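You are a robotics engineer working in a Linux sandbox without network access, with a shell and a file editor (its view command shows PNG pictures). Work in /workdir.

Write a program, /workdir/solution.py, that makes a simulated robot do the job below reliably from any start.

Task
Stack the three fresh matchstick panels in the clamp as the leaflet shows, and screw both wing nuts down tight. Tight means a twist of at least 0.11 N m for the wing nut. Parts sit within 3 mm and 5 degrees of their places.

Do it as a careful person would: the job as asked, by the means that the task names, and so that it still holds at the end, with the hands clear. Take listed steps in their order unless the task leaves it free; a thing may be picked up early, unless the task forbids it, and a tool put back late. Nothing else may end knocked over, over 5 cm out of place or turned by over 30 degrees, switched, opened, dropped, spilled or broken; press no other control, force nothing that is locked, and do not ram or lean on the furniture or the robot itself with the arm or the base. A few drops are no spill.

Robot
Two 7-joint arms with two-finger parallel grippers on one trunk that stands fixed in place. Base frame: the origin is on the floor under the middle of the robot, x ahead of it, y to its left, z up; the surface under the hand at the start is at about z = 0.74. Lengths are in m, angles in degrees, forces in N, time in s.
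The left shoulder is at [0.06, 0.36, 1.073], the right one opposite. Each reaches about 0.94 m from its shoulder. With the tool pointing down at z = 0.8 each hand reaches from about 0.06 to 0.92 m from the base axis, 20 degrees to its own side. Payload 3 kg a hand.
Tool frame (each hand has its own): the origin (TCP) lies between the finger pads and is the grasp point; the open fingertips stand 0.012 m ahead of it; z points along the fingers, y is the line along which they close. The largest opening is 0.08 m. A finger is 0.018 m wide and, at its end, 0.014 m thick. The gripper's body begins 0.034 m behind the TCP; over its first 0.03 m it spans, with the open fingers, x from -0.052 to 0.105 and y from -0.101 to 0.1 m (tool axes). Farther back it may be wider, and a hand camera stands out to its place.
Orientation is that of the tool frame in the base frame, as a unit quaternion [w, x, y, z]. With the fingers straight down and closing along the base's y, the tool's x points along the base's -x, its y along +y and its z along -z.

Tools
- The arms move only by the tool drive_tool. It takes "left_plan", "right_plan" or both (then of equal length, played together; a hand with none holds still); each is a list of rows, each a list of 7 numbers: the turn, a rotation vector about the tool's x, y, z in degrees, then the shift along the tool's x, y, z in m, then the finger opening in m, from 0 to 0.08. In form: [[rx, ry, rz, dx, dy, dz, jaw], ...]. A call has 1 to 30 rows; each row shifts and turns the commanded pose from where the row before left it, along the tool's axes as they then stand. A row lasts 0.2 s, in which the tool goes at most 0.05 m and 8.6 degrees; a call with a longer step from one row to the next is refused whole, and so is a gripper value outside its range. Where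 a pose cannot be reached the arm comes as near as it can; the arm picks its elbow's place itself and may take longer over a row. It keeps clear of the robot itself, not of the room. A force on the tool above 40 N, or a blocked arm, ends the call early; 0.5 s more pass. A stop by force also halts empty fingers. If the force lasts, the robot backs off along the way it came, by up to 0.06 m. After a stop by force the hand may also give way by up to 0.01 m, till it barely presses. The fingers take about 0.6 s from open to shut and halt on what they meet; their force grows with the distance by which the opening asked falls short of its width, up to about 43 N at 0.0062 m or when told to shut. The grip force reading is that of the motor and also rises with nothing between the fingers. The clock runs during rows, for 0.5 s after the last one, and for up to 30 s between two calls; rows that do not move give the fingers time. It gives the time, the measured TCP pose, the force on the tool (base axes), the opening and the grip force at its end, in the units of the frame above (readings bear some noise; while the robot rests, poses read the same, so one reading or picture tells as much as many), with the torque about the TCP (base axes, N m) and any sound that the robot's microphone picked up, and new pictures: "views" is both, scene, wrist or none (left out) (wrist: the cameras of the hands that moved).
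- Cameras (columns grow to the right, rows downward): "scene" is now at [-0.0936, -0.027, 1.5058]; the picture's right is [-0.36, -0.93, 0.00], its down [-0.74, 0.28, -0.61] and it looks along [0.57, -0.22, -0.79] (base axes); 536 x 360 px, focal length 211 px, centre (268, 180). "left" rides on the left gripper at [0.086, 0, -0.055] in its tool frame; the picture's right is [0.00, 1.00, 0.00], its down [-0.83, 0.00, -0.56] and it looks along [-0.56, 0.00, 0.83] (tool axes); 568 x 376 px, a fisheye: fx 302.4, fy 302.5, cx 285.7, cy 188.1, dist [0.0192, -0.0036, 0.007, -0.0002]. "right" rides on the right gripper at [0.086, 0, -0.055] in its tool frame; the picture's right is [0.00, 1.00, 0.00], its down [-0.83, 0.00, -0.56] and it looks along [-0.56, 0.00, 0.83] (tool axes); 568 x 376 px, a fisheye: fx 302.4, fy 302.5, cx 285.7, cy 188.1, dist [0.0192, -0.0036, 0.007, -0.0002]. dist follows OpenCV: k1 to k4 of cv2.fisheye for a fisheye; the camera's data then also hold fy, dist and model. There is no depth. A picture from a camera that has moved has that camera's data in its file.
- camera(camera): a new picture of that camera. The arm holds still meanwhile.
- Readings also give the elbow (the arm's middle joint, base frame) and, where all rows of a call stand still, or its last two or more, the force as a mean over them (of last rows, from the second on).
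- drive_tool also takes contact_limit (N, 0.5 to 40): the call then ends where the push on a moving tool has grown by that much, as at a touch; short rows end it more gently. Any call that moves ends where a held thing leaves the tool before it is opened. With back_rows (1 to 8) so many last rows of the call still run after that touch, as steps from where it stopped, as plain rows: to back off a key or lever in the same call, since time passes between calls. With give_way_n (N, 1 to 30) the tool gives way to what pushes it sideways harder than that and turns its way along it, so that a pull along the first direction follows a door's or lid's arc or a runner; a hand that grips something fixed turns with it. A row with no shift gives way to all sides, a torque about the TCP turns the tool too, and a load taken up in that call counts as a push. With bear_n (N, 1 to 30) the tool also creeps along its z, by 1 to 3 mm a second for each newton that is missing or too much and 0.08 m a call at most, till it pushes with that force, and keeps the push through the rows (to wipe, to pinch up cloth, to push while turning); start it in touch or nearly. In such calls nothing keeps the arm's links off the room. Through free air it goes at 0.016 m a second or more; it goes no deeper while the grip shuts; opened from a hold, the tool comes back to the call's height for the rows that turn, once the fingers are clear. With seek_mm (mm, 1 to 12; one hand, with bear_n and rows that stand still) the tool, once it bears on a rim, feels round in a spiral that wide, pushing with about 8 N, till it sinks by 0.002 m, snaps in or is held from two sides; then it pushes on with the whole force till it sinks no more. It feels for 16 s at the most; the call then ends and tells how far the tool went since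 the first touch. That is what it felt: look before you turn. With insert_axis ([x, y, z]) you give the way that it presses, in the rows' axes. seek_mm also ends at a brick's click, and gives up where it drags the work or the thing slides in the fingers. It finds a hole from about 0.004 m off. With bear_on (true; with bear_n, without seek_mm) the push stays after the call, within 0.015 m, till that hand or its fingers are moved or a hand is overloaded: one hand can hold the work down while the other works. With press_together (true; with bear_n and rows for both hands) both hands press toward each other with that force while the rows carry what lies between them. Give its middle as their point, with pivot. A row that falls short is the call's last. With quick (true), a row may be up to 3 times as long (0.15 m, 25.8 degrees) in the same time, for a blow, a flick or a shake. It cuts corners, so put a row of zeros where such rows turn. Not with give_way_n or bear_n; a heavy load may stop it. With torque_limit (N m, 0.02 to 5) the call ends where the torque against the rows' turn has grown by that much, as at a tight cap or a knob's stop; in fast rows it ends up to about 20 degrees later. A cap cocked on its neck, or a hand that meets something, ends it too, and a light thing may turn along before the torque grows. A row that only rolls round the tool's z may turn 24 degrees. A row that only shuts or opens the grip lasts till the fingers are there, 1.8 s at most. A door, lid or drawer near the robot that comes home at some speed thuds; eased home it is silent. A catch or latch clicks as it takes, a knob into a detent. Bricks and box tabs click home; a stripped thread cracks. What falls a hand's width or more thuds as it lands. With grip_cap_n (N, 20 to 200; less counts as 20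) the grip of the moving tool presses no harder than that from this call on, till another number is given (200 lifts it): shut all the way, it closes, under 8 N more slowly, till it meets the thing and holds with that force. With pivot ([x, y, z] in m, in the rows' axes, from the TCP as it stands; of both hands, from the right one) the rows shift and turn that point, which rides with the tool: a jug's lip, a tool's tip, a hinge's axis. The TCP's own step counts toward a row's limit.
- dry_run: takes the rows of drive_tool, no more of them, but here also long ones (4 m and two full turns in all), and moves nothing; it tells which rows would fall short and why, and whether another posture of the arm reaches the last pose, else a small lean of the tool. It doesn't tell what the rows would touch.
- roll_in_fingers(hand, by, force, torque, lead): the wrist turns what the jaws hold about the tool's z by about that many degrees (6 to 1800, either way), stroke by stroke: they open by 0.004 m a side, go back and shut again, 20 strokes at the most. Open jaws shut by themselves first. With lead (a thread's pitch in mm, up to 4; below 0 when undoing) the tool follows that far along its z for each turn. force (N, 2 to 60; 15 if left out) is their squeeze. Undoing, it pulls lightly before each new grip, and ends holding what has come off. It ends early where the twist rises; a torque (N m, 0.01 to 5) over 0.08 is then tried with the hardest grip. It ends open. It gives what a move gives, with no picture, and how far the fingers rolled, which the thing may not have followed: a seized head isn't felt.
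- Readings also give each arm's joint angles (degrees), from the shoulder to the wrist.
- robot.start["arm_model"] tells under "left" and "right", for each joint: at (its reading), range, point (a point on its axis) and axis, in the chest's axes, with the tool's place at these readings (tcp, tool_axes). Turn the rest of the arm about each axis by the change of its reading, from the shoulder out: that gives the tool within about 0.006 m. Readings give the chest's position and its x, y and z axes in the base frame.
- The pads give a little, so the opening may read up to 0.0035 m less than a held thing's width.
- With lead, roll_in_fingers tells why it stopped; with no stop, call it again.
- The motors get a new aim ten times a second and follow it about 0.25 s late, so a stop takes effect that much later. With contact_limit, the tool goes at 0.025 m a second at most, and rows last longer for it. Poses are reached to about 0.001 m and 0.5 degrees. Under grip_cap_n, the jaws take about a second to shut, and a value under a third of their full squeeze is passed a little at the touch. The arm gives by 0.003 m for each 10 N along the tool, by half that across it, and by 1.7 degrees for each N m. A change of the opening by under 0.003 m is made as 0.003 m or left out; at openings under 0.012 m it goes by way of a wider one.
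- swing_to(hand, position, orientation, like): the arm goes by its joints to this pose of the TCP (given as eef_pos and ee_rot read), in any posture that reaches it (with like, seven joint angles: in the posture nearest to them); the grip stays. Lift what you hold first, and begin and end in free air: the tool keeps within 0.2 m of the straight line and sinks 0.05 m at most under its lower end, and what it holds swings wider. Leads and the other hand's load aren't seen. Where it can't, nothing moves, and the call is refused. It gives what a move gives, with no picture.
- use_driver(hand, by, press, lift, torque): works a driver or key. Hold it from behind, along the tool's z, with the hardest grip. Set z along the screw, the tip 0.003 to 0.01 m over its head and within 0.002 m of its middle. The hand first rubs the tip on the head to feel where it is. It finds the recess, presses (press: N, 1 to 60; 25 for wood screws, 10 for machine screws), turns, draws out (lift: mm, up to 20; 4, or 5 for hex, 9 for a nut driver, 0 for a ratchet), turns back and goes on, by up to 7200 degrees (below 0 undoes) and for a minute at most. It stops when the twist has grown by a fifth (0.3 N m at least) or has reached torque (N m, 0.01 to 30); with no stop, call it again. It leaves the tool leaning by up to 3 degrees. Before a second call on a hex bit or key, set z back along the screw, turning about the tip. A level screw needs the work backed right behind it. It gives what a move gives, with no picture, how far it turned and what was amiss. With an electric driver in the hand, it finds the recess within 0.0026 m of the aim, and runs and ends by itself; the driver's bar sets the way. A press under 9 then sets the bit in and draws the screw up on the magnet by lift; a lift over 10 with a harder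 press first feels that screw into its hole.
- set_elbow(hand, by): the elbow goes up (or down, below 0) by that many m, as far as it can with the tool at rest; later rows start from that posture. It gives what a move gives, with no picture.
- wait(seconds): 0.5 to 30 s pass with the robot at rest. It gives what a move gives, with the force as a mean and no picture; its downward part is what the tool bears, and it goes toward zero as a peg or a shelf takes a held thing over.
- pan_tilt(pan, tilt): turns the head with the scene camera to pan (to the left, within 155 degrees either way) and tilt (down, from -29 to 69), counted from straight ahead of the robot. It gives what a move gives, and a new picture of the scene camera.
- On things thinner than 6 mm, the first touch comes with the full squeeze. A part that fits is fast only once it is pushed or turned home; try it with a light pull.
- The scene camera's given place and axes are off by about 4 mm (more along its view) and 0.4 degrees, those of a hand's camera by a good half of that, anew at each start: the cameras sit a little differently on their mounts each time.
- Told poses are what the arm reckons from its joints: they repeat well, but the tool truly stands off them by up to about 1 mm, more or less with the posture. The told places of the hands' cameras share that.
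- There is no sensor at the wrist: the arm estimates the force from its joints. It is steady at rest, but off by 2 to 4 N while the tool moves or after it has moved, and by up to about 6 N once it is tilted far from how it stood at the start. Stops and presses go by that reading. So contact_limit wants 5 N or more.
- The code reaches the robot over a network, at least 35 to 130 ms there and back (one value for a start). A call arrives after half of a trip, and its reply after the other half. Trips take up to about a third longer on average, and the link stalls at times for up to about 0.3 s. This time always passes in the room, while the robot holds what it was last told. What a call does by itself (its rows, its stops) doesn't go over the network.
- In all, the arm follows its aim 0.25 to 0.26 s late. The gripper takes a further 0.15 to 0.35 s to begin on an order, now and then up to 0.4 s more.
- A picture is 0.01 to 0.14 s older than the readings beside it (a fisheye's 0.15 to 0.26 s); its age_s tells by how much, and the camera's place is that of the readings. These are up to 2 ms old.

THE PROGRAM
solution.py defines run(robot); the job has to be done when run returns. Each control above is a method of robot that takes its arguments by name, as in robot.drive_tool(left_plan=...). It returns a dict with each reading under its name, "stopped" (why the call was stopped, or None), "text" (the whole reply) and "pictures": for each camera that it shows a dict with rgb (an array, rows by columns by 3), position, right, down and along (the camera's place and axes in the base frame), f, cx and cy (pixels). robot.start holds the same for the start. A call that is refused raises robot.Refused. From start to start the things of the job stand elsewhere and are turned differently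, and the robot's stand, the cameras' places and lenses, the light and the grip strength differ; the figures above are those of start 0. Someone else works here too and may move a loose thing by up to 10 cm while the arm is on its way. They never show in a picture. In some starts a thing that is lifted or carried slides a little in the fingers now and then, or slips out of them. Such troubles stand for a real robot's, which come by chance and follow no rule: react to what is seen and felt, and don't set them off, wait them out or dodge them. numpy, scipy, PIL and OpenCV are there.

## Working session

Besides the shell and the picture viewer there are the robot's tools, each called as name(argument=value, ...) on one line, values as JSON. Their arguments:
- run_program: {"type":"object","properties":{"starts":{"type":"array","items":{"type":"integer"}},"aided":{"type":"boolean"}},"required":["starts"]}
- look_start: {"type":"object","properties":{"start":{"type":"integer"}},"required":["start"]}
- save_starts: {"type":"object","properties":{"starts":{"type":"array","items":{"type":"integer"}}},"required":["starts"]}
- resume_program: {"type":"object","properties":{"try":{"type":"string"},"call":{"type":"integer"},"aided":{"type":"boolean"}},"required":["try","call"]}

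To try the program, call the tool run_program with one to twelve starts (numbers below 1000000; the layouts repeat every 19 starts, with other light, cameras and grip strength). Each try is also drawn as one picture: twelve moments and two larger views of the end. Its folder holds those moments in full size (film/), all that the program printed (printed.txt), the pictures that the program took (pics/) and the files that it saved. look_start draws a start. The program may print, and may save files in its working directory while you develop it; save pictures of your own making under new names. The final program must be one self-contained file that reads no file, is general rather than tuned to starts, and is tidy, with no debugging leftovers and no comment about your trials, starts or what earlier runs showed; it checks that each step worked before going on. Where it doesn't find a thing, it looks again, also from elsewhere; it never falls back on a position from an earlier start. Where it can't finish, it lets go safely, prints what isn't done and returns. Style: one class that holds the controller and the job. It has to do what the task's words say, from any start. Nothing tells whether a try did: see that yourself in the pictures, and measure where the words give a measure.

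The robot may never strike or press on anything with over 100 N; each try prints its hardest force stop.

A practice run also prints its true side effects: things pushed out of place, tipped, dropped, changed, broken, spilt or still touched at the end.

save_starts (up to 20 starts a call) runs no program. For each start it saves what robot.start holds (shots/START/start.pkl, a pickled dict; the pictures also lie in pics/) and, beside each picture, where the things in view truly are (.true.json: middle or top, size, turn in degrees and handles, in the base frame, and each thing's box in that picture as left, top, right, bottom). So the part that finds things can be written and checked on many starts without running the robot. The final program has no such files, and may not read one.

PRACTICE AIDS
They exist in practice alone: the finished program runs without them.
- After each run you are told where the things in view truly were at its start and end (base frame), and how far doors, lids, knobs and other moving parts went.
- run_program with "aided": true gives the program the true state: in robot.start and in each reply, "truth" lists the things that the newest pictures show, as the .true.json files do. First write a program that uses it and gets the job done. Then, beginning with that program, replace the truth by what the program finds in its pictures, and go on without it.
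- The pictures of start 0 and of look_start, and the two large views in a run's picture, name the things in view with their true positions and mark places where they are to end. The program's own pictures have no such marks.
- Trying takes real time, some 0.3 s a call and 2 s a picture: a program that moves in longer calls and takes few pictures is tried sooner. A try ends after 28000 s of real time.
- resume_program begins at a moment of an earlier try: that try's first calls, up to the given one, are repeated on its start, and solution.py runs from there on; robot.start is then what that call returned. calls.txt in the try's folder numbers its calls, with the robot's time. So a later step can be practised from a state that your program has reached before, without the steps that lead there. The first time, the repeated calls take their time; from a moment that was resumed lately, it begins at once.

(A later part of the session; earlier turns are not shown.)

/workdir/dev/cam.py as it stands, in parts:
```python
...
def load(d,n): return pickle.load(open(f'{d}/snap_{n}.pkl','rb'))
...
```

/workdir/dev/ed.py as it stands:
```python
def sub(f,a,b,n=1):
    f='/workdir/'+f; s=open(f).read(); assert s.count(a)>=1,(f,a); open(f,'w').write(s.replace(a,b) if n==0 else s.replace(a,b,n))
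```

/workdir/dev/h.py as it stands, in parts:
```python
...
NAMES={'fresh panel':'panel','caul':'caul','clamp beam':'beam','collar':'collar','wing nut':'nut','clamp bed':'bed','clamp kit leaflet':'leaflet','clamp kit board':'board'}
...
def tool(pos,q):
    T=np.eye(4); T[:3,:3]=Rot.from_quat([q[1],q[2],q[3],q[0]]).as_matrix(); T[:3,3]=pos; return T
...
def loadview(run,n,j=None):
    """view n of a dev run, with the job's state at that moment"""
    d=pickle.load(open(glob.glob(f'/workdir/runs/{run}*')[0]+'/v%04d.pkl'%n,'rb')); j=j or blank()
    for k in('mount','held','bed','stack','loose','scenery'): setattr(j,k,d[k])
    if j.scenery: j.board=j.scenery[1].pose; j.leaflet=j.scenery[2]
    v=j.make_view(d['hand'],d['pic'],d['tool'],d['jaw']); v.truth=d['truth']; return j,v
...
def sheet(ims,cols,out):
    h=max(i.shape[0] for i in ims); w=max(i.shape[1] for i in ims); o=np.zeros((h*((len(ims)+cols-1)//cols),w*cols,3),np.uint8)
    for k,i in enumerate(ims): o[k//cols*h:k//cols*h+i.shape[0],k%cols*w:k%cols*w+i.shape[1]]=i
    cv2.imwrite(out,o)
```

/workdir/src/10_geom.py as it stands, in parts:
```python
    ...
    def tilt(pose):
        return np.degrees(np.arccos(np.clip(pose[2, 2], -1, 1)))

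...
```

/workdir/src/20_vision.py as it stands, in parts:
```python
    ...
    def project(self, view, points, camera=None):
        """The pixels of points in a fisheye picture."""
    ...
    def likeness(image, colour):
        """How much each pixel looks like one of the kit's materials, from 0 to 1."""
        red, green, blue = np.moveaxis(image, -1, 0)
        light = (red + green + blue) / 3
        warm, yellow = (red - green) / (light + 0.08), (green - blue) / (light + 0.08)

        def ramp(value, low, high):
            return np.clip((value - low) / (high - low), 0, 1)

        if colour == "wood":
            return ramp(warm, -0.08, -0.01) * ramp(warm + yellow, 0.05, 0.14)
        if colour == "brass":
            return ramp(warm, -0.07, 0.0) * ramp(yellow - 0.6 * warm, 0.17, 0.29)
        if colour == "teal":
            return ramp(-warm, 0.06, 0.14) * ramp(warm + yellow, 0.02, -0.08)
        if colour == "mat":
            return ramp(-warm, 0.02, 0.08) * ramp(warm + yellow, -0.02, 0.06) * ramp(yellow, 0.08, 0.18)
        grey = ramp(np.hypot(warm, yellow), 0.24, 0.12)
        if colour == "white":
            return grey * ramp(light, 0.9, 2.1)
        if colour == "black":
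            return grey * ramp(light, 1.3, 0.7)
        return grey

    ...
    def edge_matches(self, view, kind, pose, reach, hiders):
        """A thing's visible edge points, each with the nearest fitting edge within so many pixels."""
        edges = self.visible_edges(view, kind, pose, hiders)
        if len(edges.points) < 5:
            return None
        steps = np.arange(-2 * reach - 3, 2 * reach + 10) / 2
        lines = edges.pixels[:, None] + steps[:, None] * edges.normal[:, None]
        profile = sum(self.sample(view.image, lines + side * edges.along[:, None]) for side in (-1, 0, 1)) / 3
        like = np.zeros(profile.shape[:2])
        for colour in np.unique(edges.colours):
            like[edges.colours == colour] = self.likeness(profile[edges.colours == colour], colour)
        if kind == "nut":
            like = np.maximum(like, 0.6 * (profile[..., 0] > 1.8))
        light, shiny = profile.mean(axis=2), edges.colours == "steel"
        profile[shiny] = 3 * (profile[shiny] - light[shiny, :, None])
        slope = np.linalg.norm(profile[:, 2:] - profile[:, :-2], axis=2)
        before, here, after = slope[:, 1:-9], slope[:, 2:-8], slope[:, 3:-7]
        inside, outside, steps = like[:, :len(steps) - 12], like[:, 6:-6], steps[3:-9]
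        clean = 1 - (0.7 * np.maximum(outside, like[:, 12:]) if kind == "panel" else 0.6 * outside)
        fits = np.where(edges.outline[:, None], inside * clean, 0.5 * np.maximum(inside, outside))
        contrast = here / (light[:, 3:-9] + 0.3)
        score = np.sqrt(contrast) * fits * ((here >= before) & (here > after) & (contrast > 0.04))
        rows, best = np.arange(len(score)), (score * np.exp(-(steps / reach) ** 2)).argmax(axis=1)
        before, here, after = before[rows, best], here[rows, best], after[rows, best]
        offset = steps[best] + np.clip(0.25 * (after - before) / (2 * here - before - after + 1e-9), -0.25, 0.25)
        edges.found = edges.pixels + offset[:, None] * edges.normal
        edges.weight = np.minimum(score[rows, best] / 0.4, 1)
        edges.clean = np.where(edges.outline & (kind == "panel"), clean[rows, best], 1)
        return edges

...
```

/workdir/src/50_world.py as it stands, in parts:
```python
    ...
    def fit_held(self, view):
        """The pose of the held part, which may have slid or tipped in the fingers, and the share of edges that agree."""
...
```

```bash
cd /workdir && cat src/70_job.py dev/wrap.py dev/h.py dev/mk.sh dev/ed.py
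```

```text
    # ---------------------------------------------------------------- stacking

    def seats(self, kind):
        """Where a part of a kind belongs next: its pose on the stack, or on each stud that lacks one."""
        below = ORDER[:max(ORDER.index(kind), len(self.stack) if kind in SLABS else 0)]
        level = sum(SIZE[other][2] / (2 if other == "collar" else 1) for other in below) + SIZE[kind][2] / 2
        if kind in SLABS:
            return [self.bed.pose @ self.pose((0, 0, level), z=turn) for turn in ((0,) if kind == "panel" else (0, 180))]
        seats = [self.bed.pose @ self.pose((side * STUD_X, 0, level)) for side in (-1, 1)]
        return [seat for seat in seats if all(np.linalg.norm((thing.pose - seat)[:3, 3]) > 0.006 for thing in self.stack)]

    def place_for(self, held, heights):
        """How a held part goes on the stack: its seat, the tool's pose and the hand's room. None if it doesn't."""
        if held.kind == "nut" and held.width > SIZE["nut"][1]:
            return None
        pose = held.pose
        if held.kind in ROUND:
            if self.tilt(DOWN @ pose) > 12:
                return None
            pose = DOWN @ self.pose((DOWN @ pose)[:3, 3], z=self.yaw(DOWN @ pose))
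        for seat in sorted(self.seats(held.kind), key=lambda seat: SIDE[held.hand] * seat[1, 3]):
            if held.kind in ROUND:
                turn = 90 * (held.kind == "nut") - self.twist(held.hand, seat @ np.linalg.inv(pose))
                seat = self.moved(seat, turn=(0, 0, turn))
            tool = seat @ np.linalg.inv(pose)
            if self.tilt(tool @ DOWN) < 20 and self.in_reach(held.hand, tool):
                room = self.room(heights, tool, held.width + 0.011)
                if room > -0.008:
                    return SimpleNamespace(seat=seat, tool=tool, room=room)
        return None

    def put_on(self):
        """Put the held part on the stack, feeling for the studs, and let go of it."""
        held, hand = self.held, self.held.hand
        nudges = [(0, 0, 0), (0, 0, 0), (1.2, 0, 0), (-1.2, 0, 0), (0, 1.2, 0), (0, -1.2, 0), (0, 0, 0.7), (0, 0, -0.7),
                  (1.2, 1.2, 0), (-1.2, -1.2, 0), (-1.2, 1.2, 0), (1.2, -1.2, 0)]
        for attempt, (x, y, turn) in enumerate(nudges if held.kind in SLABS else [(0, 0, 0)] * 2):
            if attempt in (0, 1, 6):
                self.view_bed()
                place = self.place_for(held, self.relief(0.002, self.stack))
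                self.expect(place, f"the {held.kind} sits badly in the fingers")
            level = place.tool[2, 3]
            climb = BED + STUD_TOP - place.seat[2, 3] + SIZE[held.kind][2] / 2
            entry = self.moved(place.tool, (x / 1000, y / 1000, climb + 0.004), (0, 0, turn))
            if attempt in (0, 1, 6):
                self.travel(hand, entry)
                self.expect(self.lower(hand, entry) < 0.003, "something lies on the studs")
            self.settle(hand, entry, 0.0005 if held.kind in SLABS else 0.002)
            self.sink(hand, level - min(place.room, 0.003))
            if held.kind in ROUND and self.tool(hand)[2, 3] > level + 0.008:
                self.play(hand, [[0] * 6] * 3, bear_n=5, seek_mm=5)
            short = self.tool(hand)[2, 3] - level
            if held.kind == "nut" and 0.003 < climb - short < 0.011:
                return self.leave_on_stud(place.seat)
            if held.kind != "nut" and short + min(place.room, 0) < 0.003 and self.lies_level():
                self.release()
                self.stack.append(self.thing(held.kind, place.seat))
                return None
            self.sink(hand, entry[2, 3])
        raise InterruptedError(f"the {held.kind} didn't go down on the stack")

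    def lies_level(self):
        """Whether the held part came down level, and didn't catch and tip in the fingers."""
        view = self.look(self.held.hand)
        pose, share = self.fit_held(view)
        return share < 0.4 or self.tilt(pose) < (4 if self.held.kind in SLABS else 15)

    # ---------------------------------------------------------------- screwing

    def grip_nut(self, nut):
        """Grip a nut on its stud by the hub, with the wrist wound back for half a turn."""
        hand = nut.hand
        grip = nut.pose @ self.pose((0, 0, 0.005)) @ DOWN
        twist = TWIST_RANGE - (TWIST_RANGE - self.twist(hand, grip)) % 180
        grip = self.twisted(hand, grip, twist)
        self.set_jaw(hand, 0.056)
        if np.linalg.norm((self.tool(hand) - grip)[:3, 3]) < 0.015:
            self.play(hand, self.rows(hand, [self.twisted(hand, grip, self.twist(hand, self.tool(hand)))]))
            turn = twist - self.twist(hand, self.tool(hand))
            self.play(hand, [[0, 0, -turn / 9, 0, 0, 0]] * 9)
        else:
            self.travel(hand, grip)
            self.expect(self.lower(hand, grip) < 0.003, "the hand met something on its way to a nut")
        self.settle(hand, grip, 0.002)
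        self.set_jaw(hand, 0, grip_cap_n=GRIP[0])
        self.expect(0.014 < self.width(hand) < 0.022, "the nut isn't between the fingers")

    def leave_on_stud(self, seat):
        """Note that the held nut sits on its stud. Once it is tight, the other nut wants trying again."""
        held, tool = self.held, self.tool(self.held.hand)
        nut = self.thing("nut", self.pose(self.apply(tool, held.pose[:3, 3] * (1, 0, 1)), z=self.yaw(tool @ held.pose)))
        nut.hand, nut.level, self.held = held.hand, seat[2, 3] - 0.0015, None
        self.stack.append(nut)
        self.slack = [thing for thing in self.stack if thing.kind == "nut"]

    def find_on_stud(self, nut):
        """Measure a nut on its stud again; if it isn't there, it counts as loose."""
        place = nut.pose[:3, 3]
        pose = self.orient("nut", place, self.look_over(nut.hand, place), self.hiders([self.bed, self.stack[5]]))
        if pose is None or np.linalg.norm(pose[:2, 3] - place[:2]) > 0.006:
            self.stack, self.slack = ([other for other in things if other is not nut] for things in (self.stack, self.slack))
            raise InterruptedError("a nut has come off its stud")
        nut.pose = self.pose((*place[:2], max(pose[2, 3], nut.level)), z=self.yaw(pose))

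    def tighten(self, nut):
        """Turn a nut down by half turns till it is tight. While it is high up, it is pressed to start the thread."""
        hand = nut.hand
        if self.setbacks:
            self.find_on_stud(nut)
        for stroke in range(20):
            self.grip_nut(nut)
            start = self.twist(hand, self.tool(hand))
            count = int(min(start + TWIST_RANGE - 15, 180) / 12)
            fall = min(nut.pose[2, 3] - nut.level, LEAD / 30 * count)
            if stroke < 2 and nut.pose[2, 3] > nut.level + 0.004:
                self.play(hand, [[0, 0, 12, 0, 0, 0]] * count, bear_n=6)
                tight = False
            else:
                ran = self.play(hand, [[0, 0, 12, 0, 0, fall / count]] * count, torque_limit=0.35)
                tight = not ran and self.resists(hand)
            turn = self.twist(hand, self.tool(hand)) - start
            nut.pose = self.moved(nut.pose, (0, 0, -fall), (0, 0, turn + WING_PLAY * tight))
            if tight:
                self.set_jaw(hand, 0.056)
                self.rise(hand, 0.03)
                self.expect(nut.pose[2, 3] < nut.level + 0.003, "a nut binds before it is down")
                self.slack.pop()
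                return
        raise InterruptedError("a nut doesn't come tight")

    def resists(self, hand):
        """Turn the gripped nut on a little, and tell whether it bears the full twist."""
        for _ in range(5):
            self.play(hand, [[0, 0, 3, 0, 0, 0]])
            if self.state[hand + "_torque"][2] > TIGHT:
                self.play(hand, [[0] * 6] * 3)
                if self.state[hand + "_torque"][2] > TIGHT:
                    return True
        return False

    # ---------------------------------------------------------------- the job

    def make_room(self):
        """Move those parts away from the bed that couldn't be gripped beside the full stack."""
        full = [self.thing("beam", self.seats("beam")[0]), *[self.thing("nut", seat) for seat in self.seats("nut")]]
        for thing in list(self.loose):
            others = full + [other for other in self.loose if other is not thing and other.kind in ROUND]
            if thing.kind in ROUND + ("beam",) and not any(
                    grip.cost < 7 and self.in_reach(hand, grip.pose) for grip in self.grips(thing, others) for hand in SIDE):
                self.pick(thing)
                self.put_down()

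    def add(self, kind):
        """Bring the next part of the stack, regripping it on the board where its first grip doesn't serve."""
        for _ in range(5):
            things = [thing for thing in self.loose if thing.kind == kind]
            self.expect(things, f"no {kind} was found")
            self.pick(things[-1])
            if self.place_for(self.held, self.relief(0.002, self.stack)):
                return self.put_on()
            self.put_down()
        raise InterruptedError(f"the {kind} doesn't come to lie well")

    def advance(self):
        if self.slack:
            self.tighten(self.slack[-1])
        else:
            self.add(ORDER[len(self.stack)])

    def left_to_do(self):
        return ["tightening a nut"] * len(self.slack) + [f"putting on a {kind}" for kind in ORDER[len(self.stack):]]

    def let_go(self):
        """Put down what is held, open both hands and lift them off the work."""
        if self.held:
            self.put_down()
        for hand in SIDE:
            if self.tool(hand)[2, 3] < 0.9:
                self.set_jaw(hand, max(self.width(hand) + 0.01, 0.03))
                self.rise(hand, 0.03)

    def insist(self, step, *arguments):
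        """Do a step; after a setback, let go, look over the table again and try once more."""
        for self.setbacks in range(8):
            try:
                if self.setbacks:
                    self.let_go()
                if self.setbacks or not self.bed:
                    self.survey()
                return step(*arguments)
            except InterruptedError as trouble:
                print(f"Setback: {trouble}.")
        raise RuntimeError("too many setbacks")

    def run(self):
        try:
            self.insist(self.make_room)
            while self.left_to_do():
                self.insist(self.advance)
            print("The stack is clamped and both wing nuts are tight.")
        except (RuntimeError, self.robot.Refused) as trouble:
            print(f"Stopped: {trouble}. Not done: {', '.join(self.left_to_do())}.")
        for hand in SIDE:
            self.park(hand)


def run(robot):
    ClampJob(robot).run()


# ======== development wrapper
import time as _t, pickle as _p, traceback as _tb
np.set_printoptions(suppress=True,linewidth=200,precision=1)
_N={'fresh panel':'panel','caul':'caul','clamp beam':'beam','collar':'collar','wing nut':'nut','clamp bed':'bed','clamp kit leaflet':'leaflet','clamp kit board':'board'}
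class _Robot:
    def __init__(s,r): s.r=r; s.start=r.start; s.Refused=r.Refused; s.n=0; s.truth=[]; s.log=open('log.txt','w'); s.notes=open('notes.txt','w'); s.t0=_t.time(); s.pics=0
    def __getattr__(s,name):
        def call(**k):
            out=getattr(s.r,name)(**k); s.n+=1
            if name=='camera': s.pics+=1
            if out.get('truth') is not None: s.truth=out['truth']
            h=next((h for h in SIDE if h+'_plan' in k),None)
            if name=='drive_tool':
                print(s.n,h[0],len(k[h+'_plan']),{a:b for a,b in k.items() if 'plan' not in a},out[h+'_eef_pos'],'F',out[h+'_wrist_force'],'T',out[h+'_torque'],'w',out[h+'_gripper_width'],'j',np.round(out[h+'_joint angles']).astype(int)[[0,1,2,6]],out['clock'],out['stopped'] or '',[l for l in out['text'].split('\n') if 'sound' in l or 'heard' in l or 'micro' in l] or '',file=s.log,flush=True)
            elif name in('swing_to','set_elbow'): print(s.n,name,k['hand'],out[k['hand']+'_joint angles'],out[k['hand']+'_elbow'],out['clock'],out['stopped'],file=s.log,flush=True)
            else: print(s.n,name,out['text'][:150].replace('\n',' ') if name=='dry_run' else s.pics,file=s.log,flush=True)
            return out
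        return call
class Dev(ClampJob):
    def say(s,*a): print('[%d]'%s.robot.n,*a,file=s.robot.notes,flush=True); print('   >>',*a,file=s.robot.log,flush=True)
    def expect(s,c,t):
        if not c: s.say('FAIL',t,'share %.2f'%getattr(s,'share',0))
        super().expect(c,t)
    def err(s,kind,pose):
        T=[t for t in s.robot.truth if _N.get(t['name'])==kind]
        d='%s (%.0f %.0f %.0f) y%.1f t%.0f'%(kind,*(pose[:3,3]*1e3),s.yaw(pose),s.tilt(pose))
        if not T: return d
        t=min(T,key=lambda t:np.linalg.norm(pose[:2,3]-t['centre'][:2]))
        return d+' err %s y%.1f truetilt %s'%((pose[:3,3]-t['centre'])*1e3,(s.yaw(pose)-t['yaw']+90)%180-90,t['tilt'])
    def look(s,hand):
        v=super().look(hand); v.n=s.robot.n
        _p.dump(dict(hand=hand,pic=v.lens,tool=v.tool,jaw=s.width(hand),mount=s.mount,truth=s.robot.truth,held=s.held,bed=s.bed,stack=s.stack,loose=s.loose,scenery=s.scenery),open('v%04d.pkl'%v.n,'wb')); return v
    def take_stock(s,views):
        super().take_stock(views); s.say('stock',', '.join('%s(%.0f %.0f %.0f y%.0f t%.0f)'%(t.kind,*(t.pose[:3,3]*1e3),s.yaw(t.pose),s.tilt(t.pose)) for t in s.loose))
    def examine(s,hand,thing):
        super().examine(hand,thing); s.say('examined',hand[0],s.err(thing.kind,thing.pose),'score %.2f'%s.score)
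    def measure(s,*a):
        r=super().measure(*a); s.score=r[1]; print('      measure',a[0],a[1][:3,3]*1e3,'%.2f'%r[1],None if r[0] is None else r[0][:3,3]*1e3,file=s.robot.log); return r
    def fit(s,kind,*a,**k):
        r=super().fit(kind,*a,**k); s.share=r[1]; s.top=max(getattr(s,'top',0),r[1]); return r
    def choose_grip(s,thing,hand):
        h,g=super().choose_grip(thing,hand); s.say('grip',h[0],'cost %.1f w%.0f open%.0f pitch%.0f lean%.0f twist%.0f z%.1f'%(g.cost,g.handle.width*1e3,g.opening*1e3,g.pitch,s.tilt(g.pose@DOWN),s.twist(h,g.pose),g.pose[2,3]*1e3)); return h,g
    def lower(s,hand,goal,**k):
        print('      lower; last share %.2f'%s.share,file=s.robot.log); return super().lower(hand,goal,**k)
    def measure_held(s,view):
        p=s.held.pose; s.top=0
        try: super().measure_held(view)
        finally:
            a=s.gap(p,s.held.pose); s.note=getattr(s,'note','')+' held %s %s %.2f'%(a[0]*1e3,np.round(a[1]).astype(int),s.top)
            T=[t for t in s.robot.truth if _N.get(t['name'])==s.held.kind and t['centre'][2]>0.85]
            if T: s.note+=' e%s'%(((view.tool@s.held.pose)[:3,3]-T[0]['centre'])@view.tool[:3,:3]*1e3)
    def view_bed(s):
        s.note=''; p=s.bed.pose
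        try: super().view_bed()
        finally: a=s.gap(p,s.bed.pose); s.say(s.note,'bed',a[0]*1e3,'%.2f'%a[1][2],'%.2f'%s.share)
    def sink(s,hand,level,*a,**k):
        r=super().sink(hand,level,*a,**k)
        if r>0.005: s.say('sink short %.1f at %.1f'%(r*1e3,s.tool(hand)[2,3]*1e3))
        return r
    def put_down(s):
        super().put_down(); s.say('put down',s.err(s.loose[-1].kind,s.loose[-1].pose))
    def resists(s,hand):
        n=s.robot.n; r=super().resists(hand); s.say('resists',r,s.robot.n-n,'steps z %.1f w %.1f'%(s.tool(hand)[2,3]*1e3,s.width(hand)*1e3),s.state[hand+'_torque'][2]); return r
    def fit_held(s,view):
        r=super().fit_held(view); s.last=r; return r
    def lies_level(s):
        r=super().lies_level(); s.say('level',r,'tilt %.1f share %.2f'%(s.tilt(s.last[0]),s.last[1]),s.err(s.held.kind,s.last[0])); return r
    def insist(s,step,*a):
        s.say('==',step.__name__,s.left_to_do()[0],'t',s.state['clock'],'real %.0f'%(_t.time()-s.robot.t0)); 
        _p.dump({k:v for k,v in s.__dict__.items() if k in('mount','gain','jaw','board','leaflet','bed','scenery','loose','stack','slack','surveys')},open('state%04d.pkl'%s.robot.n,'wb'))
        return super().insist(step,*a)
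def run(robot):
    t=_t.time(); j=Dev(_Robot(robot))
    try: j.run()
    except Exception: print(_tb.format_exc())
    print('calls',j.robot.n,'pics',j.robot.pics,'real %.0f'%(_t.time()-t))
import sys,pickle,glob,time,numpy as np,cv2
from scipy.spatial.transform import Rotation as Rot
np.set_printoptions(suppress=True,linewidth=220,precision=2)
exec(compile(''.join(open(f).read() for f in sorted(glob.glob('/workdir/src/*.py'))),'main','exec'))
HANDS=tuple(SIDE)
NAMES={'fresh panel':'panel','caul':'caul','clamp beam':'beam','collar':'collar','wing nut':'nut','clamp bed':'bed','clamp kit leaflet':'leaflet','clamp kit board':'board'}
def blank(): return ClampJob(SimpleNamespace(start={}))
def tool(pos,q):
    T=np.eye(4); T[:3,:3]=Rot.from_quat([q[1],q[2],q[3],q[0]]).as_matrix(); T[:3,3]=pos; return T
def loadset(s):
    d=pickle.load(open(f'/workdir/data/{s}.pkl','rb')); j=blank(); V=[]; T={}
    for v in d['views']:
        w=j.make_view(v['hand'],v['pic'],tool(v['pos'],v['rot']),v['jaw']); w.tag=v['tag']; V.append(w)
        for t in v['truth']: T[(t['name'],round(t['centre'][0],2),round(t['centre'][1],2))]=t
    for t in d['start']['truth']: T[(t['name'],round(t['centre'][0],2),round(t['centre'][1],2))]=t
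    things=[]
    for t in T.values():
        k=NAMES.get(t['name'])
        if k:
            c=np.array(t['centre'],float)
            if k=='bed': c[2]=BED
            if k=='panel': c[2]=RISER+0.00375
            if k in('collar','nut') and t['tilt'] in(0,180): c[2]=t['foot_top_z'][0]+SIZE[k][2]/2
            things.append((k,j.pose(c,z=t['yaw']),t))
    return j,V,things
def loadview(run,n,j=None):
    """view n of a dev run, with the job's state at that moment"""
    d=pickle.load(open(glob.glob(f'/workdir/runs/{run}*')[0]+'/v%04d.pkl'%n,'rb')); j=j or blank()
    for k in('mount','held','bed','stack','loose','scenery'): setattr(j,k,d[k])
    if j.scenery: j.board=j.scenery[1].pose; j.leaflet=j.scenery[2]
    v=j.make_view(d['hand'],d['pic'],d['tool'],d['jaw']); v.truth=d['truth']; return j,v
def overlay(j,m,pose,sc=3,crop=True,pad=20):
    v=m.view; im=np.clip(v.image*110,0,255).astype(np.uint8)[:,:,::-1]
    px=j.project(v,j.apply(pose,m.points))
    lo=np.maximum(px.min(0)-pad,0).astype(int); hi=(px.max(0)+pad).astype(int)
    if not crop: lo=np.array([0,0]); hi=np.array([568,376])
    im=im[lo[1]:hi[1],lo[0]:hi[0]]
    if sc>20: sc=sc/max(im.shape[:2])
    im=cv2.resize(im,None,fx=sc,fy=sc,interpolation=cv2.INTER_CUBIC)
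    for p,f,w,o in zip(px,m.found,m.weight,m.outline):
        a=tuple(np.round((p-lo+.5)*sc-.5).astype(int)); b=tuple(np.round((f-lo+.5)*sc-.5).astype(int))
        if w>0.1: cv2.line(im,a,b,(0,0,255),1)
        cv2.circle(im,a,1,((0,255,0) if o else (255,255,0)) if w>0.25 else (255,0,255),-1)
    return im
def sheet(ims,cols,out):
    h=max(i.shape[0] for i in ims); w=max(i.shape[1] for i in ims); o=np.zeros((h*((len(ims)+cols-1)//cols),w*cols,3),np.uint8)
    for k,i in enumerate(ims): o[k//cols*h:k//cols*h+i.shape[0],k%cols*w:k%cols*w+i.shape[1]]=i
    cv2.imwrite(out,o)
#!/bin/bash
cd /workdir; cat src/*.py dev/wrap.py > solution.py; python3 -m py_compile solution.py && echo built
def sub(f,a,b,n=1):
    f='/workdir/'+f; s=open(f).read(); assert s.count(a)>=1,(f,a); open(f,'w').write(s.replace(a,b) if n==0 else s.replace(a,b,n))
```

```bash
cd /workdir && ls runs | tail -8; cat dev/t17.py dev/t18.py dev/t13.py dev/t15.py; cat runs/027*4/notes.txt | cut -c1-260 | head -120
```

```text
024_start3
025_start3
025_start4
026_start3
027_start0
027_start1
027_start4
027_start9
from h import *
# held fits against truth
run=sys.argv[1]
for f in sorted(glob.glob(f'/workdir/runs/{run}*/v*.pkl')):
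    n=int(f[-8:-4]); j,v=loadview(run,n)
    if not j.held: continue
    T=[t for t in v.truth if NAMES.get(t['name'])==j.held.kind and t['centre'][2]>0.85]
    if not T: print(n,'no truth'); continue
    t=T[0]; res=[]; f0=j.fit
    def ff(*a,**k):
        r=f0(*a,**k); res.append(r); return r
    j.fit=ff; t0=time.time()
    if len(sys.argv)>2:
        c=np.linalg.inv(v.tool)@np.r_[t['centre'],1]; j.held.pose[:3,3]=c[:3]+(float(sys.argv[2])/1e3,0,0)
    try: j.measure_held(v)
    except InterruptedError as e: print(e)
    P=v.tool@j.held.pose; e=(P[:3,3]-t['centre'])@v.tool[:3,:3]*1e3
    best=max(r[1] for r in res); other=[(r[1],(r[0][:3,3]-P[:3,3])@v.tool[:3,0]*1e3) for r in res if np.linalg.norm((r[0]-P)[:3,3])>0.002]
    print(n,j.held.kind,'err',e,'tilt %.1f/%s'%(j.tilt(P),t['tilt']),'best %.2f'%best,'other %.2f at %.1f'%max(other,default=(0,0)),'%.1fs'%(time.time()-t0))
from h import *
ims=[]
for a in sys.argv[1:]:
    run,n=a.split(':'); n=int(n)
    j,v=loadview(run,n); res=[]; f0=j.fit
    def ff(*a,**k):
        r=f0(*a,**k); res.append((r[1],r[0],j.dbg[0][0] if r[1] else None)); return r
    j.fit=ff
    P,s=j.fit_held(v)
    s,p,m=[r for r in res if r[1] is P][0]; im=overlay(j,m,p,sc=1.0,crop=False) if j.held.kind in SLABS else overlay(j,m,p,sc=376,pad=40); cv2.putText(im,'%d %.2f t%.0f first %.2f'%(n,s,j.tilt(P),res[0][0]),(5,20),0,.7,(0,255,255),2); ims.append(im)
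sheet(ims,2 if len(ims)<=4 else 3,'a.png')
from h import *
for s in map(int,sys.argv[1:]):
    j,V,things=loadset(s); S=[v for v in V if v.tag=='survey']; t0=time.time()
    B={h:[v for v in V if v.hand==h and v.tag=='bed'] for h in HANDS}
    j.look_from=lambda h,p:B[h].pop(0); j.surveys=1
    LOG=[]; m0=j.measure
    def m(kind,guess,*a):
        r=m0(kind,guess,*a); d=min(np.linalg.norm((x[1]-(guess if r[0] is None else r[0]))[:2,3]) for x in things if x[0]==kind); LOG.append((kind,d<0.008,r[1])); return r
    j.measure=m
    j.find_clamp(S); j.take_stock(S); t1=time.time()
    out=[]
    for t in j.loose+[j.bed,j.scenery[1]]:
        q=min([x for x in things if x[0]==t.kind],key=lambda x:np.linalg.norm((x[1]-t.pose)[:3,3]))
        out.append('%s %.0f/%.0f'%(t.kind[:2],np.linalg.norm((q[1]-t.pose)[:2,3])*1e3,(t.pose-q[1])[2,3]*1e3)+('t%.0f'%j.tilt(t.pose) if j.tilt(t.pose)>.1 else '')+('y%.0f'%j.yaw(t.pose) if t.kind=='panel' and abs(j.yaw(t.pose)+90)>1 else ''))
    full=[j.thing("beam", j.seats("beam")[0]), *[j.thing("nut", seat) for seat in j.seats("nut")]]
    g=[]
    for t in j.loose:
        if t.kind in ROUND+('beam',):
            o=full+[x for x in j.loose if x is not t and x.kind in ROUND]
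            g.append('%s %.1f'%(t.kind[:2],min([x.cost for x in j.grips(t,o) for h in HANDS if j.in_reach(h,x.pose)],default=99)))
    print(s,len(j.loose),len(j.scenery),' '.join(out),'|',' '.join('%s %.2f/%.2f'%(k[:2],min([l[2] for l in LOG if l[0]==k and l[1]],default=0),max([l[2] for l in LOG if l[0]==k and not l[1]],default=0)) for k in SLABS+ROUND),'%.0fs %.0fs'%(t1-t0,time.time()-t1))
from h import *
run=sys.argv[1]; ims=[]
for n in map(int,sys.argv[2:]):
    d=pickle.load(open(glob.glob(f'/workdir/runs/{run}*')[0]+'/v%04d.pkl'%n,'rb'))
    im=d['pic']['rgb'][:,:,::-1].copy(); cv2.putText(im,str(n),(5,20),0,.7,(0,255,255),2); ims.append(im)
sheet(ims,2 if len(ims)<=4 else 3,'a.png')
[0] == make_room putting on a panel t 0.0 real 0
[32] stock beam(685 -354 761 y98 t0), caul(584 -460 767 y90 t0), caul(494 -460 767 y90 t0), panel(574 15 766 y-90 t0), panel(665 15 766 y-90 t0), panel(484 15 766 y-90 t0), nut(439 -346 762 y-61 t0), nut(692 -154 762 y-24 t0), collar(484 -96 758 y-171 t0), col
[32] == advance putting on a panel t 65.7 real 81
[36] examined l panel (485 15 766) y-90.2 t0 err [ 0.7 -0.4 -0.2] y-0.2 truetilt 0 score 0.52
[37] grip l cost 0.5 w42 open64 pitch0 lean0 twist-7 z775.5
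[48]  held [-1.3  1.1 -0.8] [0 0 0] 0.53 e[-1.7  0.6 -0.9] held [ 1.2  0.9 -1.9] [ 0 -1  0] 0.46 e[-0.2  0.9 -2. ] bed [-0.  -0.2  0. ] -0.08 0.82
[53] level True tilt 0.5 share 0.26 panel (588 -222 775) y-90.0 t0 err [ 0.2 -1.6  1. ] y0.0 truetilt 0
[55] == advance putting on a caul t 125.0 real 120
[61] examined r caul (494 -460 767) y89.9 t0 err [ 0.  -0.1  0. ] y-0.1 truetilt 0 score 0.66
[62] grip r cost 0.0 w42 open64 pitch0 lean0 twist59 z775.5
[72]  held [ 0.3  0.5 -0.5] [0 0 0] 0.96 e[ 0.1  0.  -0.5] held [ 0.  -0.1  0.2] [0 0 0] 0.88 e[ 0.7  0.1 -0.4] bed [-0.4  0.3  0. ] -0.03 0.77
[76] level True tilt 0.6 share 0.94 caul (589 -220 783) y89.9 t1 err [ 0.  -0.3  0.1] y-0.1 truetilt 0
[78] == advance putting on a panel t 163.7 real 146
[85] examined l panel (665 15 766) y-90.2 t0 err [ 0.7 -0.3 -0.2] y-0.2 truetilt 0 score 0.50
[86] grip l cost 0.0 w42 open64 pitch0 lean0 twist-16 z775.5
[97]  held [-1.7  1.2 -1.8] [0 0 0] 0.74 e[-1.2  0.6 -1. ] held [ 1.2 -0.3  2.9] [0 3 0] 0.71 e[-0.6  0.3 -1.5] bed [ 0.  -0.3  0. ] -0.11 0.68
[101] level True tilt 1.4 share 0.37 panel (589 -222 794) y-90.6 t1 err [ 0.7 -0.7 19.6] y-0.6 truetilt 0
[103] == advance putting on a caul t 206.2 real 174
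[110] examined r caul (584 -460 767) y90.0 t0 err [-0.2 -0.2  0. ] y-0.0 truetilt 0 score 0.66
[111] grip r cost 0.0 w42 open64 pitch0 lean0 twist57 z775.5
[121]  held [ 0.3  0.4 -0. ] [0 0 0] 0.98 e[-0.2 -0.3 -0.2] held [-0.2 -0.  -0.3] [0 0 0] 0.87 e[ 0.5  0.1 -0.2] bed [-0.3  0.3  0. ] 0.08 0.67
[130] sink short 6.5 at 811.4
[135]  held [-0.2  0.   3.7] [0 0 0] 0.88 e[-0.1  0.6 -0.3] held [-0.  -0.3 -0.4] [0 0 0] 0.96 e[ 0.4 -0.2 -0.2] bed [ 0.4 -0.2  0. ] -0.10 0.69
[145] level True tilt 0.3 share 0.90 caul (588 -221 800) y89.5 t0 err [-0.5  0.3 18.4] y-0.5 truetilt 0
[147] == advance putting on a panel t 271.2 real 224
[154] examined l panel (575 15 766) y-90.0 t0 err [ 0.6  0.  -0.2] y-0.0 truetilt 0 score 0.42
[155] grip l cost 0.0 w42 open64 pitch0 lean0 twist-12 z775.5
[166]  held [-1.7  1.2 -1.5] [0 0 0] 0.64 e[-1.6  0.1 -1.5] held [-0.1 -0.2 -0.4] [0 0 0] 0.69 e[-1.5  0.2 -1.2] bed [-0.2 -0.6  0. ] 0.07 0.66
[171] level True tilt 0.1 share 0.42 panel (589 -221 810) y-90.2 t0 err [-0.2 -0.4 18.5] y-0.2 truetilt 0
[173] == advance putting on a beam t 314.0 real 253
[180] examined r beam (685 -355 761) y97.8 t0 err [-0.4 -0.7  0. ] y-0.2 truetilt 0 score 0.69
[181] grip r cost 3.6 w42 open64 pitch0 lean10 twist53 z772.6
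[191]  held [-0.9  0.5  0.6] [0 0 0] 0.63 e[-0.3  0.2  0.7] held [ 0.3 -0.1 -0.4] [0 0 0] 0.60 e[-0.6  0.1  1.2] bed [0.8 0.6 0. ] 0.01 0.51
[201] sink short 32.6 at 863.4
[206]  held [-0.2  0.6 -0.1] [0 0 0] 0.63 e[-0.6  0.7  0.6] held [ 0.  -0.2 -0.1] [0 0 0] 0.60 e[-0.4 -0.1  1. ] bed [-0.9  0.1  0. ] 0.48 0.73
[209] sink short 32.2 at 862.9
[218] sink short 32.5 at 863.2
[227] sink short 44.4 at 875.1
[236] sink short 31.5 at 862.2
[240] sink short 30.7 at 861.4
[245]  held [ 0.1 -0.2  0.3] [0 1 0] 0.65 e[-0.1 -0.2 -0. ] held [0.2 0.  0.1] [0 0 0] 0.69 e[-0.5  0.6 -0.1] bed [-0.6 -0.1  0. ] 0.12 0.67
[255] sink short 40.1 at 871.1
[265] level True tilt 0.3 share 0.39 beam (589 -220 821) y89.5 t0 err [ 0.   0.2 -0.5] y-0.5 truetilt 4
[267] == advance putting on a collar t 427.0 real 351
[272] examined r collar (428 -248 758) y141.7 t0 err [0.  0.2 0.5] y45.7 truetilt 0 score 0.92
[273] grip r cost 0.0 w22 open44 pitch0 lean0 twist5 z766.5
[283]  held [ 0.4 -0.1  0.2] [0 4 0] 0.41 e[0.4 0.  0.7] held [ 1.7 -0.3 -1.2] [-1 16  2] 0.51 e[ 1.9 -0.3 -0.6] bed [0.9 0.1 0. ] -0.68 0.82
[283] FAIL the collar sits badly in the fingers share 0.82
[289] put down collar (694 -400 758) y59.7 t0 err [-1.1 -0.8  0.5] y47.7 truetilt 0
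[309] stock nut(439 -346 762 y118 t0), nut(692 -154 762 y-25 t0), collar(484 -96 758 y-1 t0), collar(695 -399 758 y-123 t0)
[313] examined r collar (696 -399 758) y-76.1 t0 err [ 0.5 -0.1  0.5] y-88.1 truetilt 0 score 0.65
[314] grip r cost 0.0 w22 open44 pitch0 lean0 twist32 z766.5
[325]  held [ 3.9  0.3 -1.7] [ 1 21 -2] 0.50 e[ 4.2  0.1 -2. ] held [-1.1  0.5 -0.1] [ 0 -1  1] 0.46 e[ 3.1  0.2 -1.7] bed [0.7 0.3 0. ] -0.02 0.86
[325] FAIL the collar sits badly in the fingers share 0.86
[330] put down collar (454 -260 758) y-90.3 t0 err [-2.  -2.6  0.5] y-83.3 truetilt 0
[349] stock nut(439 -346 762 y-62 t0), nut(692 -154 762 y156 t0), collar(484 -96 758 y1 t0), collar(457 -257 758 y1 t0)
[353] examined r collar (457 -257 758) y-122.5 t0 err [0.6 0.4 0.5] y64.5 truetilt 0 score 0.81
[354] grip r cost 0.0 w22 open44 pitch0 lean0 twist-17 z766.5
[365]  held [ 0.8  0.3 -1.1] [ 1 16 -2] 0.49 e[-0.2 -0.3 -1.5] held [0.7 0.4 0.2] [ 0 -4 -1] 0.55 e[ 0.8  1.1 -0.8] bed [-0.4 -0.3  0. ] 0.01 0.85
[368] sink short 24.5 at 867.2
[370] level True tilt 2.0 share 0.70 collar (588 -149 836) y-95.0 t2 err [-0.2  0.2  0.9] y71.0 truetilt 0
[372] == advance putting on a collar t 635.3 real 527
[377] examined r collar (484 -96 758) y-76.2 t0 err [0.4 0.3 0.5] y-85.2 truetilt 0 score 0.81
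[378] grip r cost 0.0 w22 open44 pitch0 lean0 twist27 z766.5
[388]  held [ 2.5 -1.8 -0.8] [ 0 22  1] 0.42 e[ 2.6 -1.6 -1. ] held [-0.5  0.1 -0.2] [ 0 -3 -1] 0.42 e[ 1.7 -2.  -1.1] bed [-0.3  0.1  0. ] 0.07 0.80
[388] FAIL the collar sits badly in the fingers share 0.80
[394] put down collar (674 -400 758) y-90.2 t0 err [ 1.9 -3.8  0.5] y-86.2 truetilt 0
[413] stock nut(439 -346 762 y-62 t0), nut(692 -154 762 y-24 t0), collar(672 -396 758 y0 t0)
[417] examined r collar (672 -397 758) y-76.2 t0 err [ 0.1 -0.7  0.5] y-72.2 truetilt 0 score 0.61
[418] grip r cost 0.0 w22 open44 pitch0 lean0 twist-43 z766.5
[429]  held [ 2.2 -0.4 -0.8] [ 0 20  0] 0.50 e[ 1.5 -0.6 -1.5] held [-0.2 -1.5  0.1] [0 1 1] 0.42 e[ 2.5 -2.5 -1.1] bed [ 0.1 -0.3  0. ] 0.01 0.83
[429] FAIL the collar sits badly in the fingers share 0.83
[435] put down collar (454 -300 758) y-60.2 t0 err [-3.  -2.6  0.5] y-73.2 truetilt 0
[454] stock nut(439 -346 762 y118 t0), nut(692 -154 762 y155 t0), collar(456 -297 763 y-172 t33)
[458] examined r collar (457 -297 758) y-122.5 t0 err [-0.2  0.2  0.5] y44.5 truetilt 0 score 0.81
[459] grip r cost 0.0 w22 open44 pitch0 lean0 twist-12 z766.5
[470]  held [-1.9  0.3 -0.8] [ 1 -9  2] 0.38 e[-2.6  0.5 -1.4] held [ 2.9 -0.1  0.4] [0 9 0] 0.45 e[ 0.9  0.8 -0.5] bed [ 0.1 -0.2  0. ] -0.06 0.84
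[474] level True tilt 0.8 share 0.71 collar (588 -292 835) y-113.6 t1 err [-0.5  0.2  0.5] y43.4 truetilt 0
[476] == advance putting on a nut t 836.5 real 686
[481] examined r nut (692 -154 762) y155.9 t0 err [ 0.1 -0.1  0.5] y-0.1 truetilt 0 score 0.91
[482] grip r cost 3.0 w18 open40 pitch0 lean0 twist93 z766.5
[493]  held [-0.2  0.3 -0.4] [ 0 -1 -2] 0.81 e[ 0.1  0.  -0.6] held [ 0.7  0.  -0.2] [ 0 -5  1] 0.85 e[ 0.8  0.  -0.8] bed [0.1 0.3 0. ] 0.12 0.74
[496] sink short 9.2 at 861.6
[496] == advance tightening a nut t 874.2 real 715
[555] resists True 2 steps z 857.4 w 17.4 0.43
[557] == advance putting on a nut t 1003.2 real 848
[562] FAIL the nut isn't where it was share 0.04
[580] stock nut(489 -348 762 y118 t0)
[584] examined r nut (489 -348 762) y117.7 t0 err [ 0.3 -0.2  0.5] y-0.3 truetilt 0 score 0.82
[585] grip r cost 1.0 w40 open62 pitch0 lean0 twist-19 z775.0
[596] put down nut (454 -320 762) y29.9 t0 err [-1.  -0.6  0.5] y-0.1 truetilt 0
[601] examined r nut (455 -319 762) y29.9 t0 err [-0.4 -0.1  0.5] y-0.1 truetilt 0 score 0.82
[602] grip r cost 0.0 w18 open40 pitch0 lean0 twist-21 z766.5
[612]  held [-0.7  0.  -0.3] [ 1 -1 -1] 0.90 e[111.4  69.4 -49.4] held [ 0.2  0.4 -0. ] [0 0 0] 0.88 e[111.1 -69.6 -49.5] bed [0.2 0.3 0. ] -0.22 0.77
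[615] sink short 14.4 at 868.1
[616] == advance tightening a nut t 1119.2 real 950
[677] resists False 5 steps z 856.4 w 17.2 0.39
[686] resists True 4 steps z 857.0 w 17.4 0.49
[688] == advance tightening a nut t 1266.9 real 1167
[695] resists True 2 steps z 856.9 w 17.4 0.41
```

```bash
cd /workdir/dev && cat > t20.py <<'E'
from h import *
run=sys.argv[1]; ims=[]
for n in map(int,sys.argv[2:]):
    j,v=loadview(run,n)
    c=j.project(v,(v.tool@j.held.pose)[:3,3]).astype(int)
    a=v.image[c[1]-60:c[1]+60,c[0]-60:c[0]+60]
    ims.append(cv2.resize(np.clip(a**0.6*150,0,255).astype(np.uint8)[:,:,::-1],None,fx=3,fy=3,interpolation=cv2.INTER_NEAREST))
    l=j.likeness(a,'black'); ims.append(cv2.resize(np.dstack([l*255]*3).astype(np.uint8),None,fx=3,fy=3,interpolation=cv2.INTER_NEAREST))
    print(n,j.gain[v.hand]*110,a[60,60],a[75,60],a[45,60],v.lens['rgb'][c[1]+10,c[0]])
sheet(ims,4,'a.png')
E
OMP_NUM_THREADS=1 python3 t20.py 027_start4 281 325 388 429
```

```text
281 [1.07 1.07 1.08] [0.05 0.06 0.06] [0.02 0.02 0.01] [0.16 0.14 0.14] [0 2 1]
325 [1.14 1.14 1.15] [0.05 0.04 0.05] [0.   0.01 0.  ] [0.14 0.13 0.14] [4 4 3]
388 [1.14 1.16 1.16] [0.05 0.05 0.05] [0.01 0.01 0.02] [0.19 0.2  0.19] [4 5 4]
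429 [1.08 1.08 1.08] [0.05 0.05 0.04] [0.04 0.03 0.03] [0.14 0.13 0.13] [3 3 2]
```

View /workdir/dev/a.png

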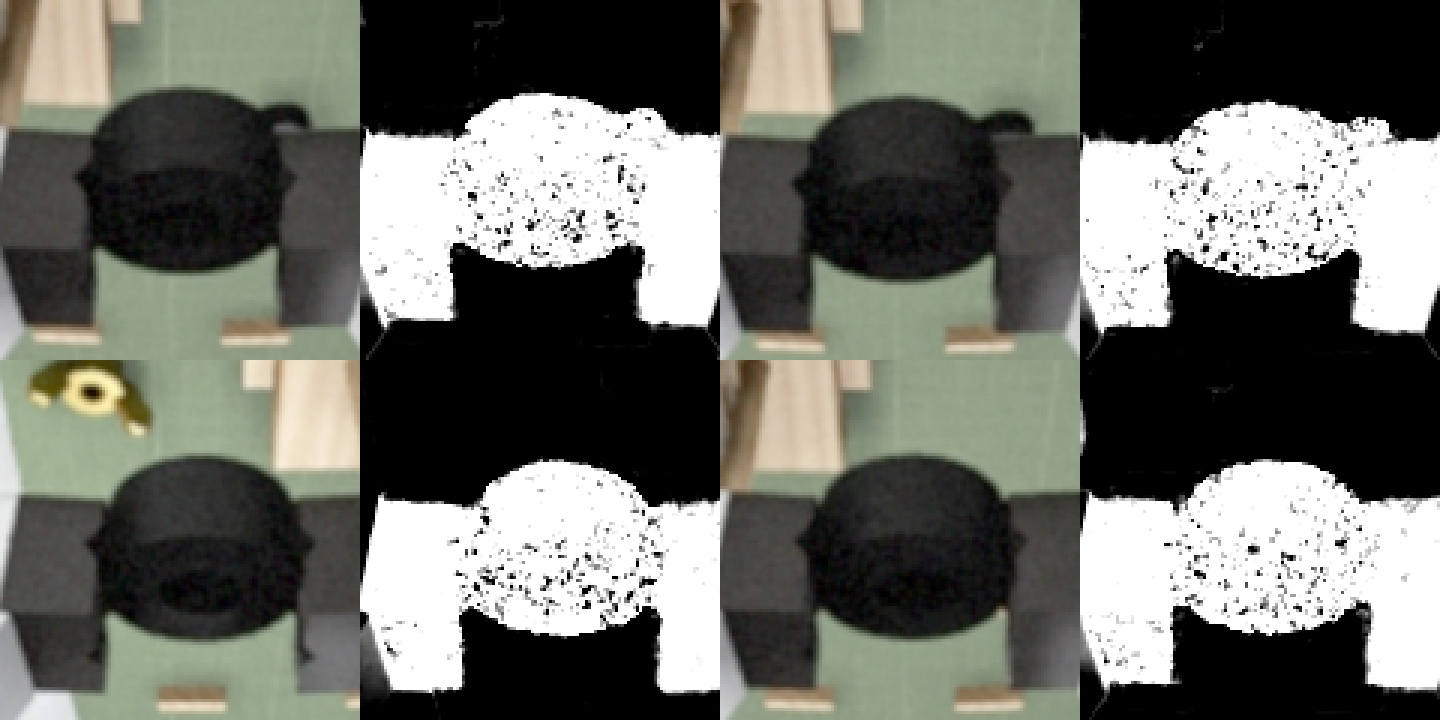

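```bash
cd /workdir/dev && python3 - <<'E'
from ed import sub
sub('src/20_vision.py','return grey * ramp(light, 1.3, 0.7)','return np.maximum(grey * ramp(light, 1.3, 0.7), ramp(light, 0.4, 0.25))')
sub('src/20_vision.py','clean = 1 - (0.7 * np.maximum(outside, like[:, 12:]) if kind == "panel" else 0.6 * outside)','clean = 1 - 0.7 * like[:, 12:] * (kind == "panel")')
sub('src/20_vision.py','inside * clean, 0.5','inside * clean * (1 - 0.6 * outside), 0.5')
sub('src/20_vision.py','edges.clean = np.where(edges.outline & (kind == "panel"), clean[rows, best], 1)','edges.clean = np.where(edges.outline, clean[rows, best], 1)')
E
cat > t21.py <<'E'
from h import *
# held fits against truth, several runs, summary by kind
kinds=sys.argv[1].split(','); 
for run in sys.argv[2:]:
  prev=None
  for f in sorted(glob.glob(f'/workdir/runs/{run}*/v*.pkl')):
    n=int(f[-8:-4]); d=pickle.load(open(f,'rb'))
    if not d['held'] or d['held'].kind not in kinds: continue
    j,v=loadview(run,n)
    T=[t for t in v.truth if NAMES.get(t['name'])==j.held.kind]
    if not T: continue
    t=min(T,key=lambda t:np.linalg.norm(t['centre']-(v.tool@j.held.pose)[:3,3])); res=[]; f0=j.fit
    if np.linalg.norm(t['centre']-(v.tool@j.held.pose)[:3,3])>0.012: continue
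    def ff(*a,**k):
        r=f0(*a,**k); res.append(r); return r
    j.fit=ff; t0=time.time()
    P,s=j.fit_held(v); e=(P[:3,3]-t['centre'])@v.tool[:3,:3]*1e3
    other=[(r[1],(r[0][:3,3]-P[:3,3])@v.tool[:3,0]*1e3,j.tilt(r[0])) for r in res if np.linalg.norm((r[0]-P)[:3,3])>0.002 or abs(j.tilt(r[0])-j.tilt(P))>6]
    print(run[-2:],n,j.held.kind[:2],'%5.1f %5.1f %5.1f'%tuple(e),'t%.0f/%s'%(j.tilt(P),t['tilt']),'s%.2f'%s,'| %.2f at %.1f t%.0f'%max(other,default=(0,0,0)),'seated'*int(v.tool[2,3]<0.87))
E
export OMP_NUM_THREADS=1; python3 t21.py collar 027_start4 027_start0 > a.txt & python3 t21.py collar 027_start1 025_start3 > b.txt; wait; cat a.txt b.txt
```

```text
t4 281 co  -0.3   0.5   0.1 t0/0 s0.94 | 0.94 at 3.2 t1 
t4 283 co  -0.5   0.4   0.2 t0/0 s0.97 | 0.82 at 4.4 t4 
t4 323 co   0.5   0.1  -0.3 t0/0 s0.96 | 0.97 at 3.3 t1 
t4 325 co   1.6  -0.2  -1.2 t0/0 s0.93 | 0.87 at -5.0 t5 
t4 362 co  -0.6  -0.3  -0.8 t1/1 s0.93 | 0.94 at 3.3 t1 
t4 365 co   0.5   0.7  -0.5 t1/0 s0.94 | 0.98 at -3.1 t2 
t4 370 co  -0.0   0.1  -0.9 t2/0 s0.83 | 0.66 at -3.0 t21 seated
t4 386 co  -0.2   0.7  -0.5 t0/0 s0.94 | 0.87 at 4.3 t4 
t4 388 co  -0.2  -0.0  -0.8 t0/0 s0.97 | 0.82 at -4.6 t5 
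t4 427 co  -0.8   0.3  -0.7 t0/0 s0.96 | 0.93 at 3.4 t1 
t4 429 co   0.6  -0.0  -1.1 t1/0 s0.95 | 0.81 at -5.0 t6 
t4 467 co  -0.7   0.5  -0.8 t1/1 s0.93 | 0.91 at 3.2 t1 
t4 470 co   0.9   0.7  -0.5 t1/1 s0.95 | 0.96 at -2.9 t2 
t4 474 co   0.3   0.4  -0.5 t1/0 s0.74 | 0.63 at -2.7 t10 seated
t0 275 co  -1.4  -0.4  -0.6 t0/0 s0.96 | 0.95 at -2.9 t0 
t0 277 co  -1.3  -0.4  -0.5 t1/1 s0.95 | 0.97 at -3.0 t0 
t0 281 co  -1.5   0.9  -0.4 t1/0 s0.86 | 0.53 at -5.8 t13 seated
t0 297 co   0.1   0.3  -1.4 t7/172 s0.98 | 1.00 at -3.3 t7 
t0 299 co  -0.8  -0.2   0.2 t7/172 s0.94 | 0.92 at -3.0 t7 
t0 303 co  -0.4   0.2  -0.9 t2/177 s0.83 | 0.49 at -12.2 t6 seated
t1 238 co  -1.4   0.2   0.3 t1/0 s0.95 | 0.96 at -3.4 t0 
t1 240 co  -1.2  -0.5   0.4 t0/0 s0.98 | 0.98 at -3.0 t0 
t1 244 co  -1.0   0.1   0.2 t0/0 s0.82 | 0.51 at -5.5 t10 seated
t1 260 co  -1.6   0.3   0.3 t9/10 s0.95 | 0.91 at -3.6 t9 
t1 262 co  -1.4   0.1  -0.4 t9/10 s0.97 | 0.97 at -3.5 t10 
t1 267 co  -2.4   0.0   0.7 t0/0 s0.64 | 0.46 at -13.9 t0 seated
t3 228 co   0.8   0.2  -0.1 t0/0 s0.98 | 0.99 at -2.9 t0 
t3 230 co  -0.1  -0.2  -0.7 t0/0 s0.97 | 0.97 at -2.9 t0 
t3 252 co   0.0  -0.3  -0.1 t0/0 s0.96 | 0.97 at -3.1 t1 
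t3 254 co  -0.0   0.4  -0.2 t0/0 s0.96 | 0.97 at 3.2 t0 
```

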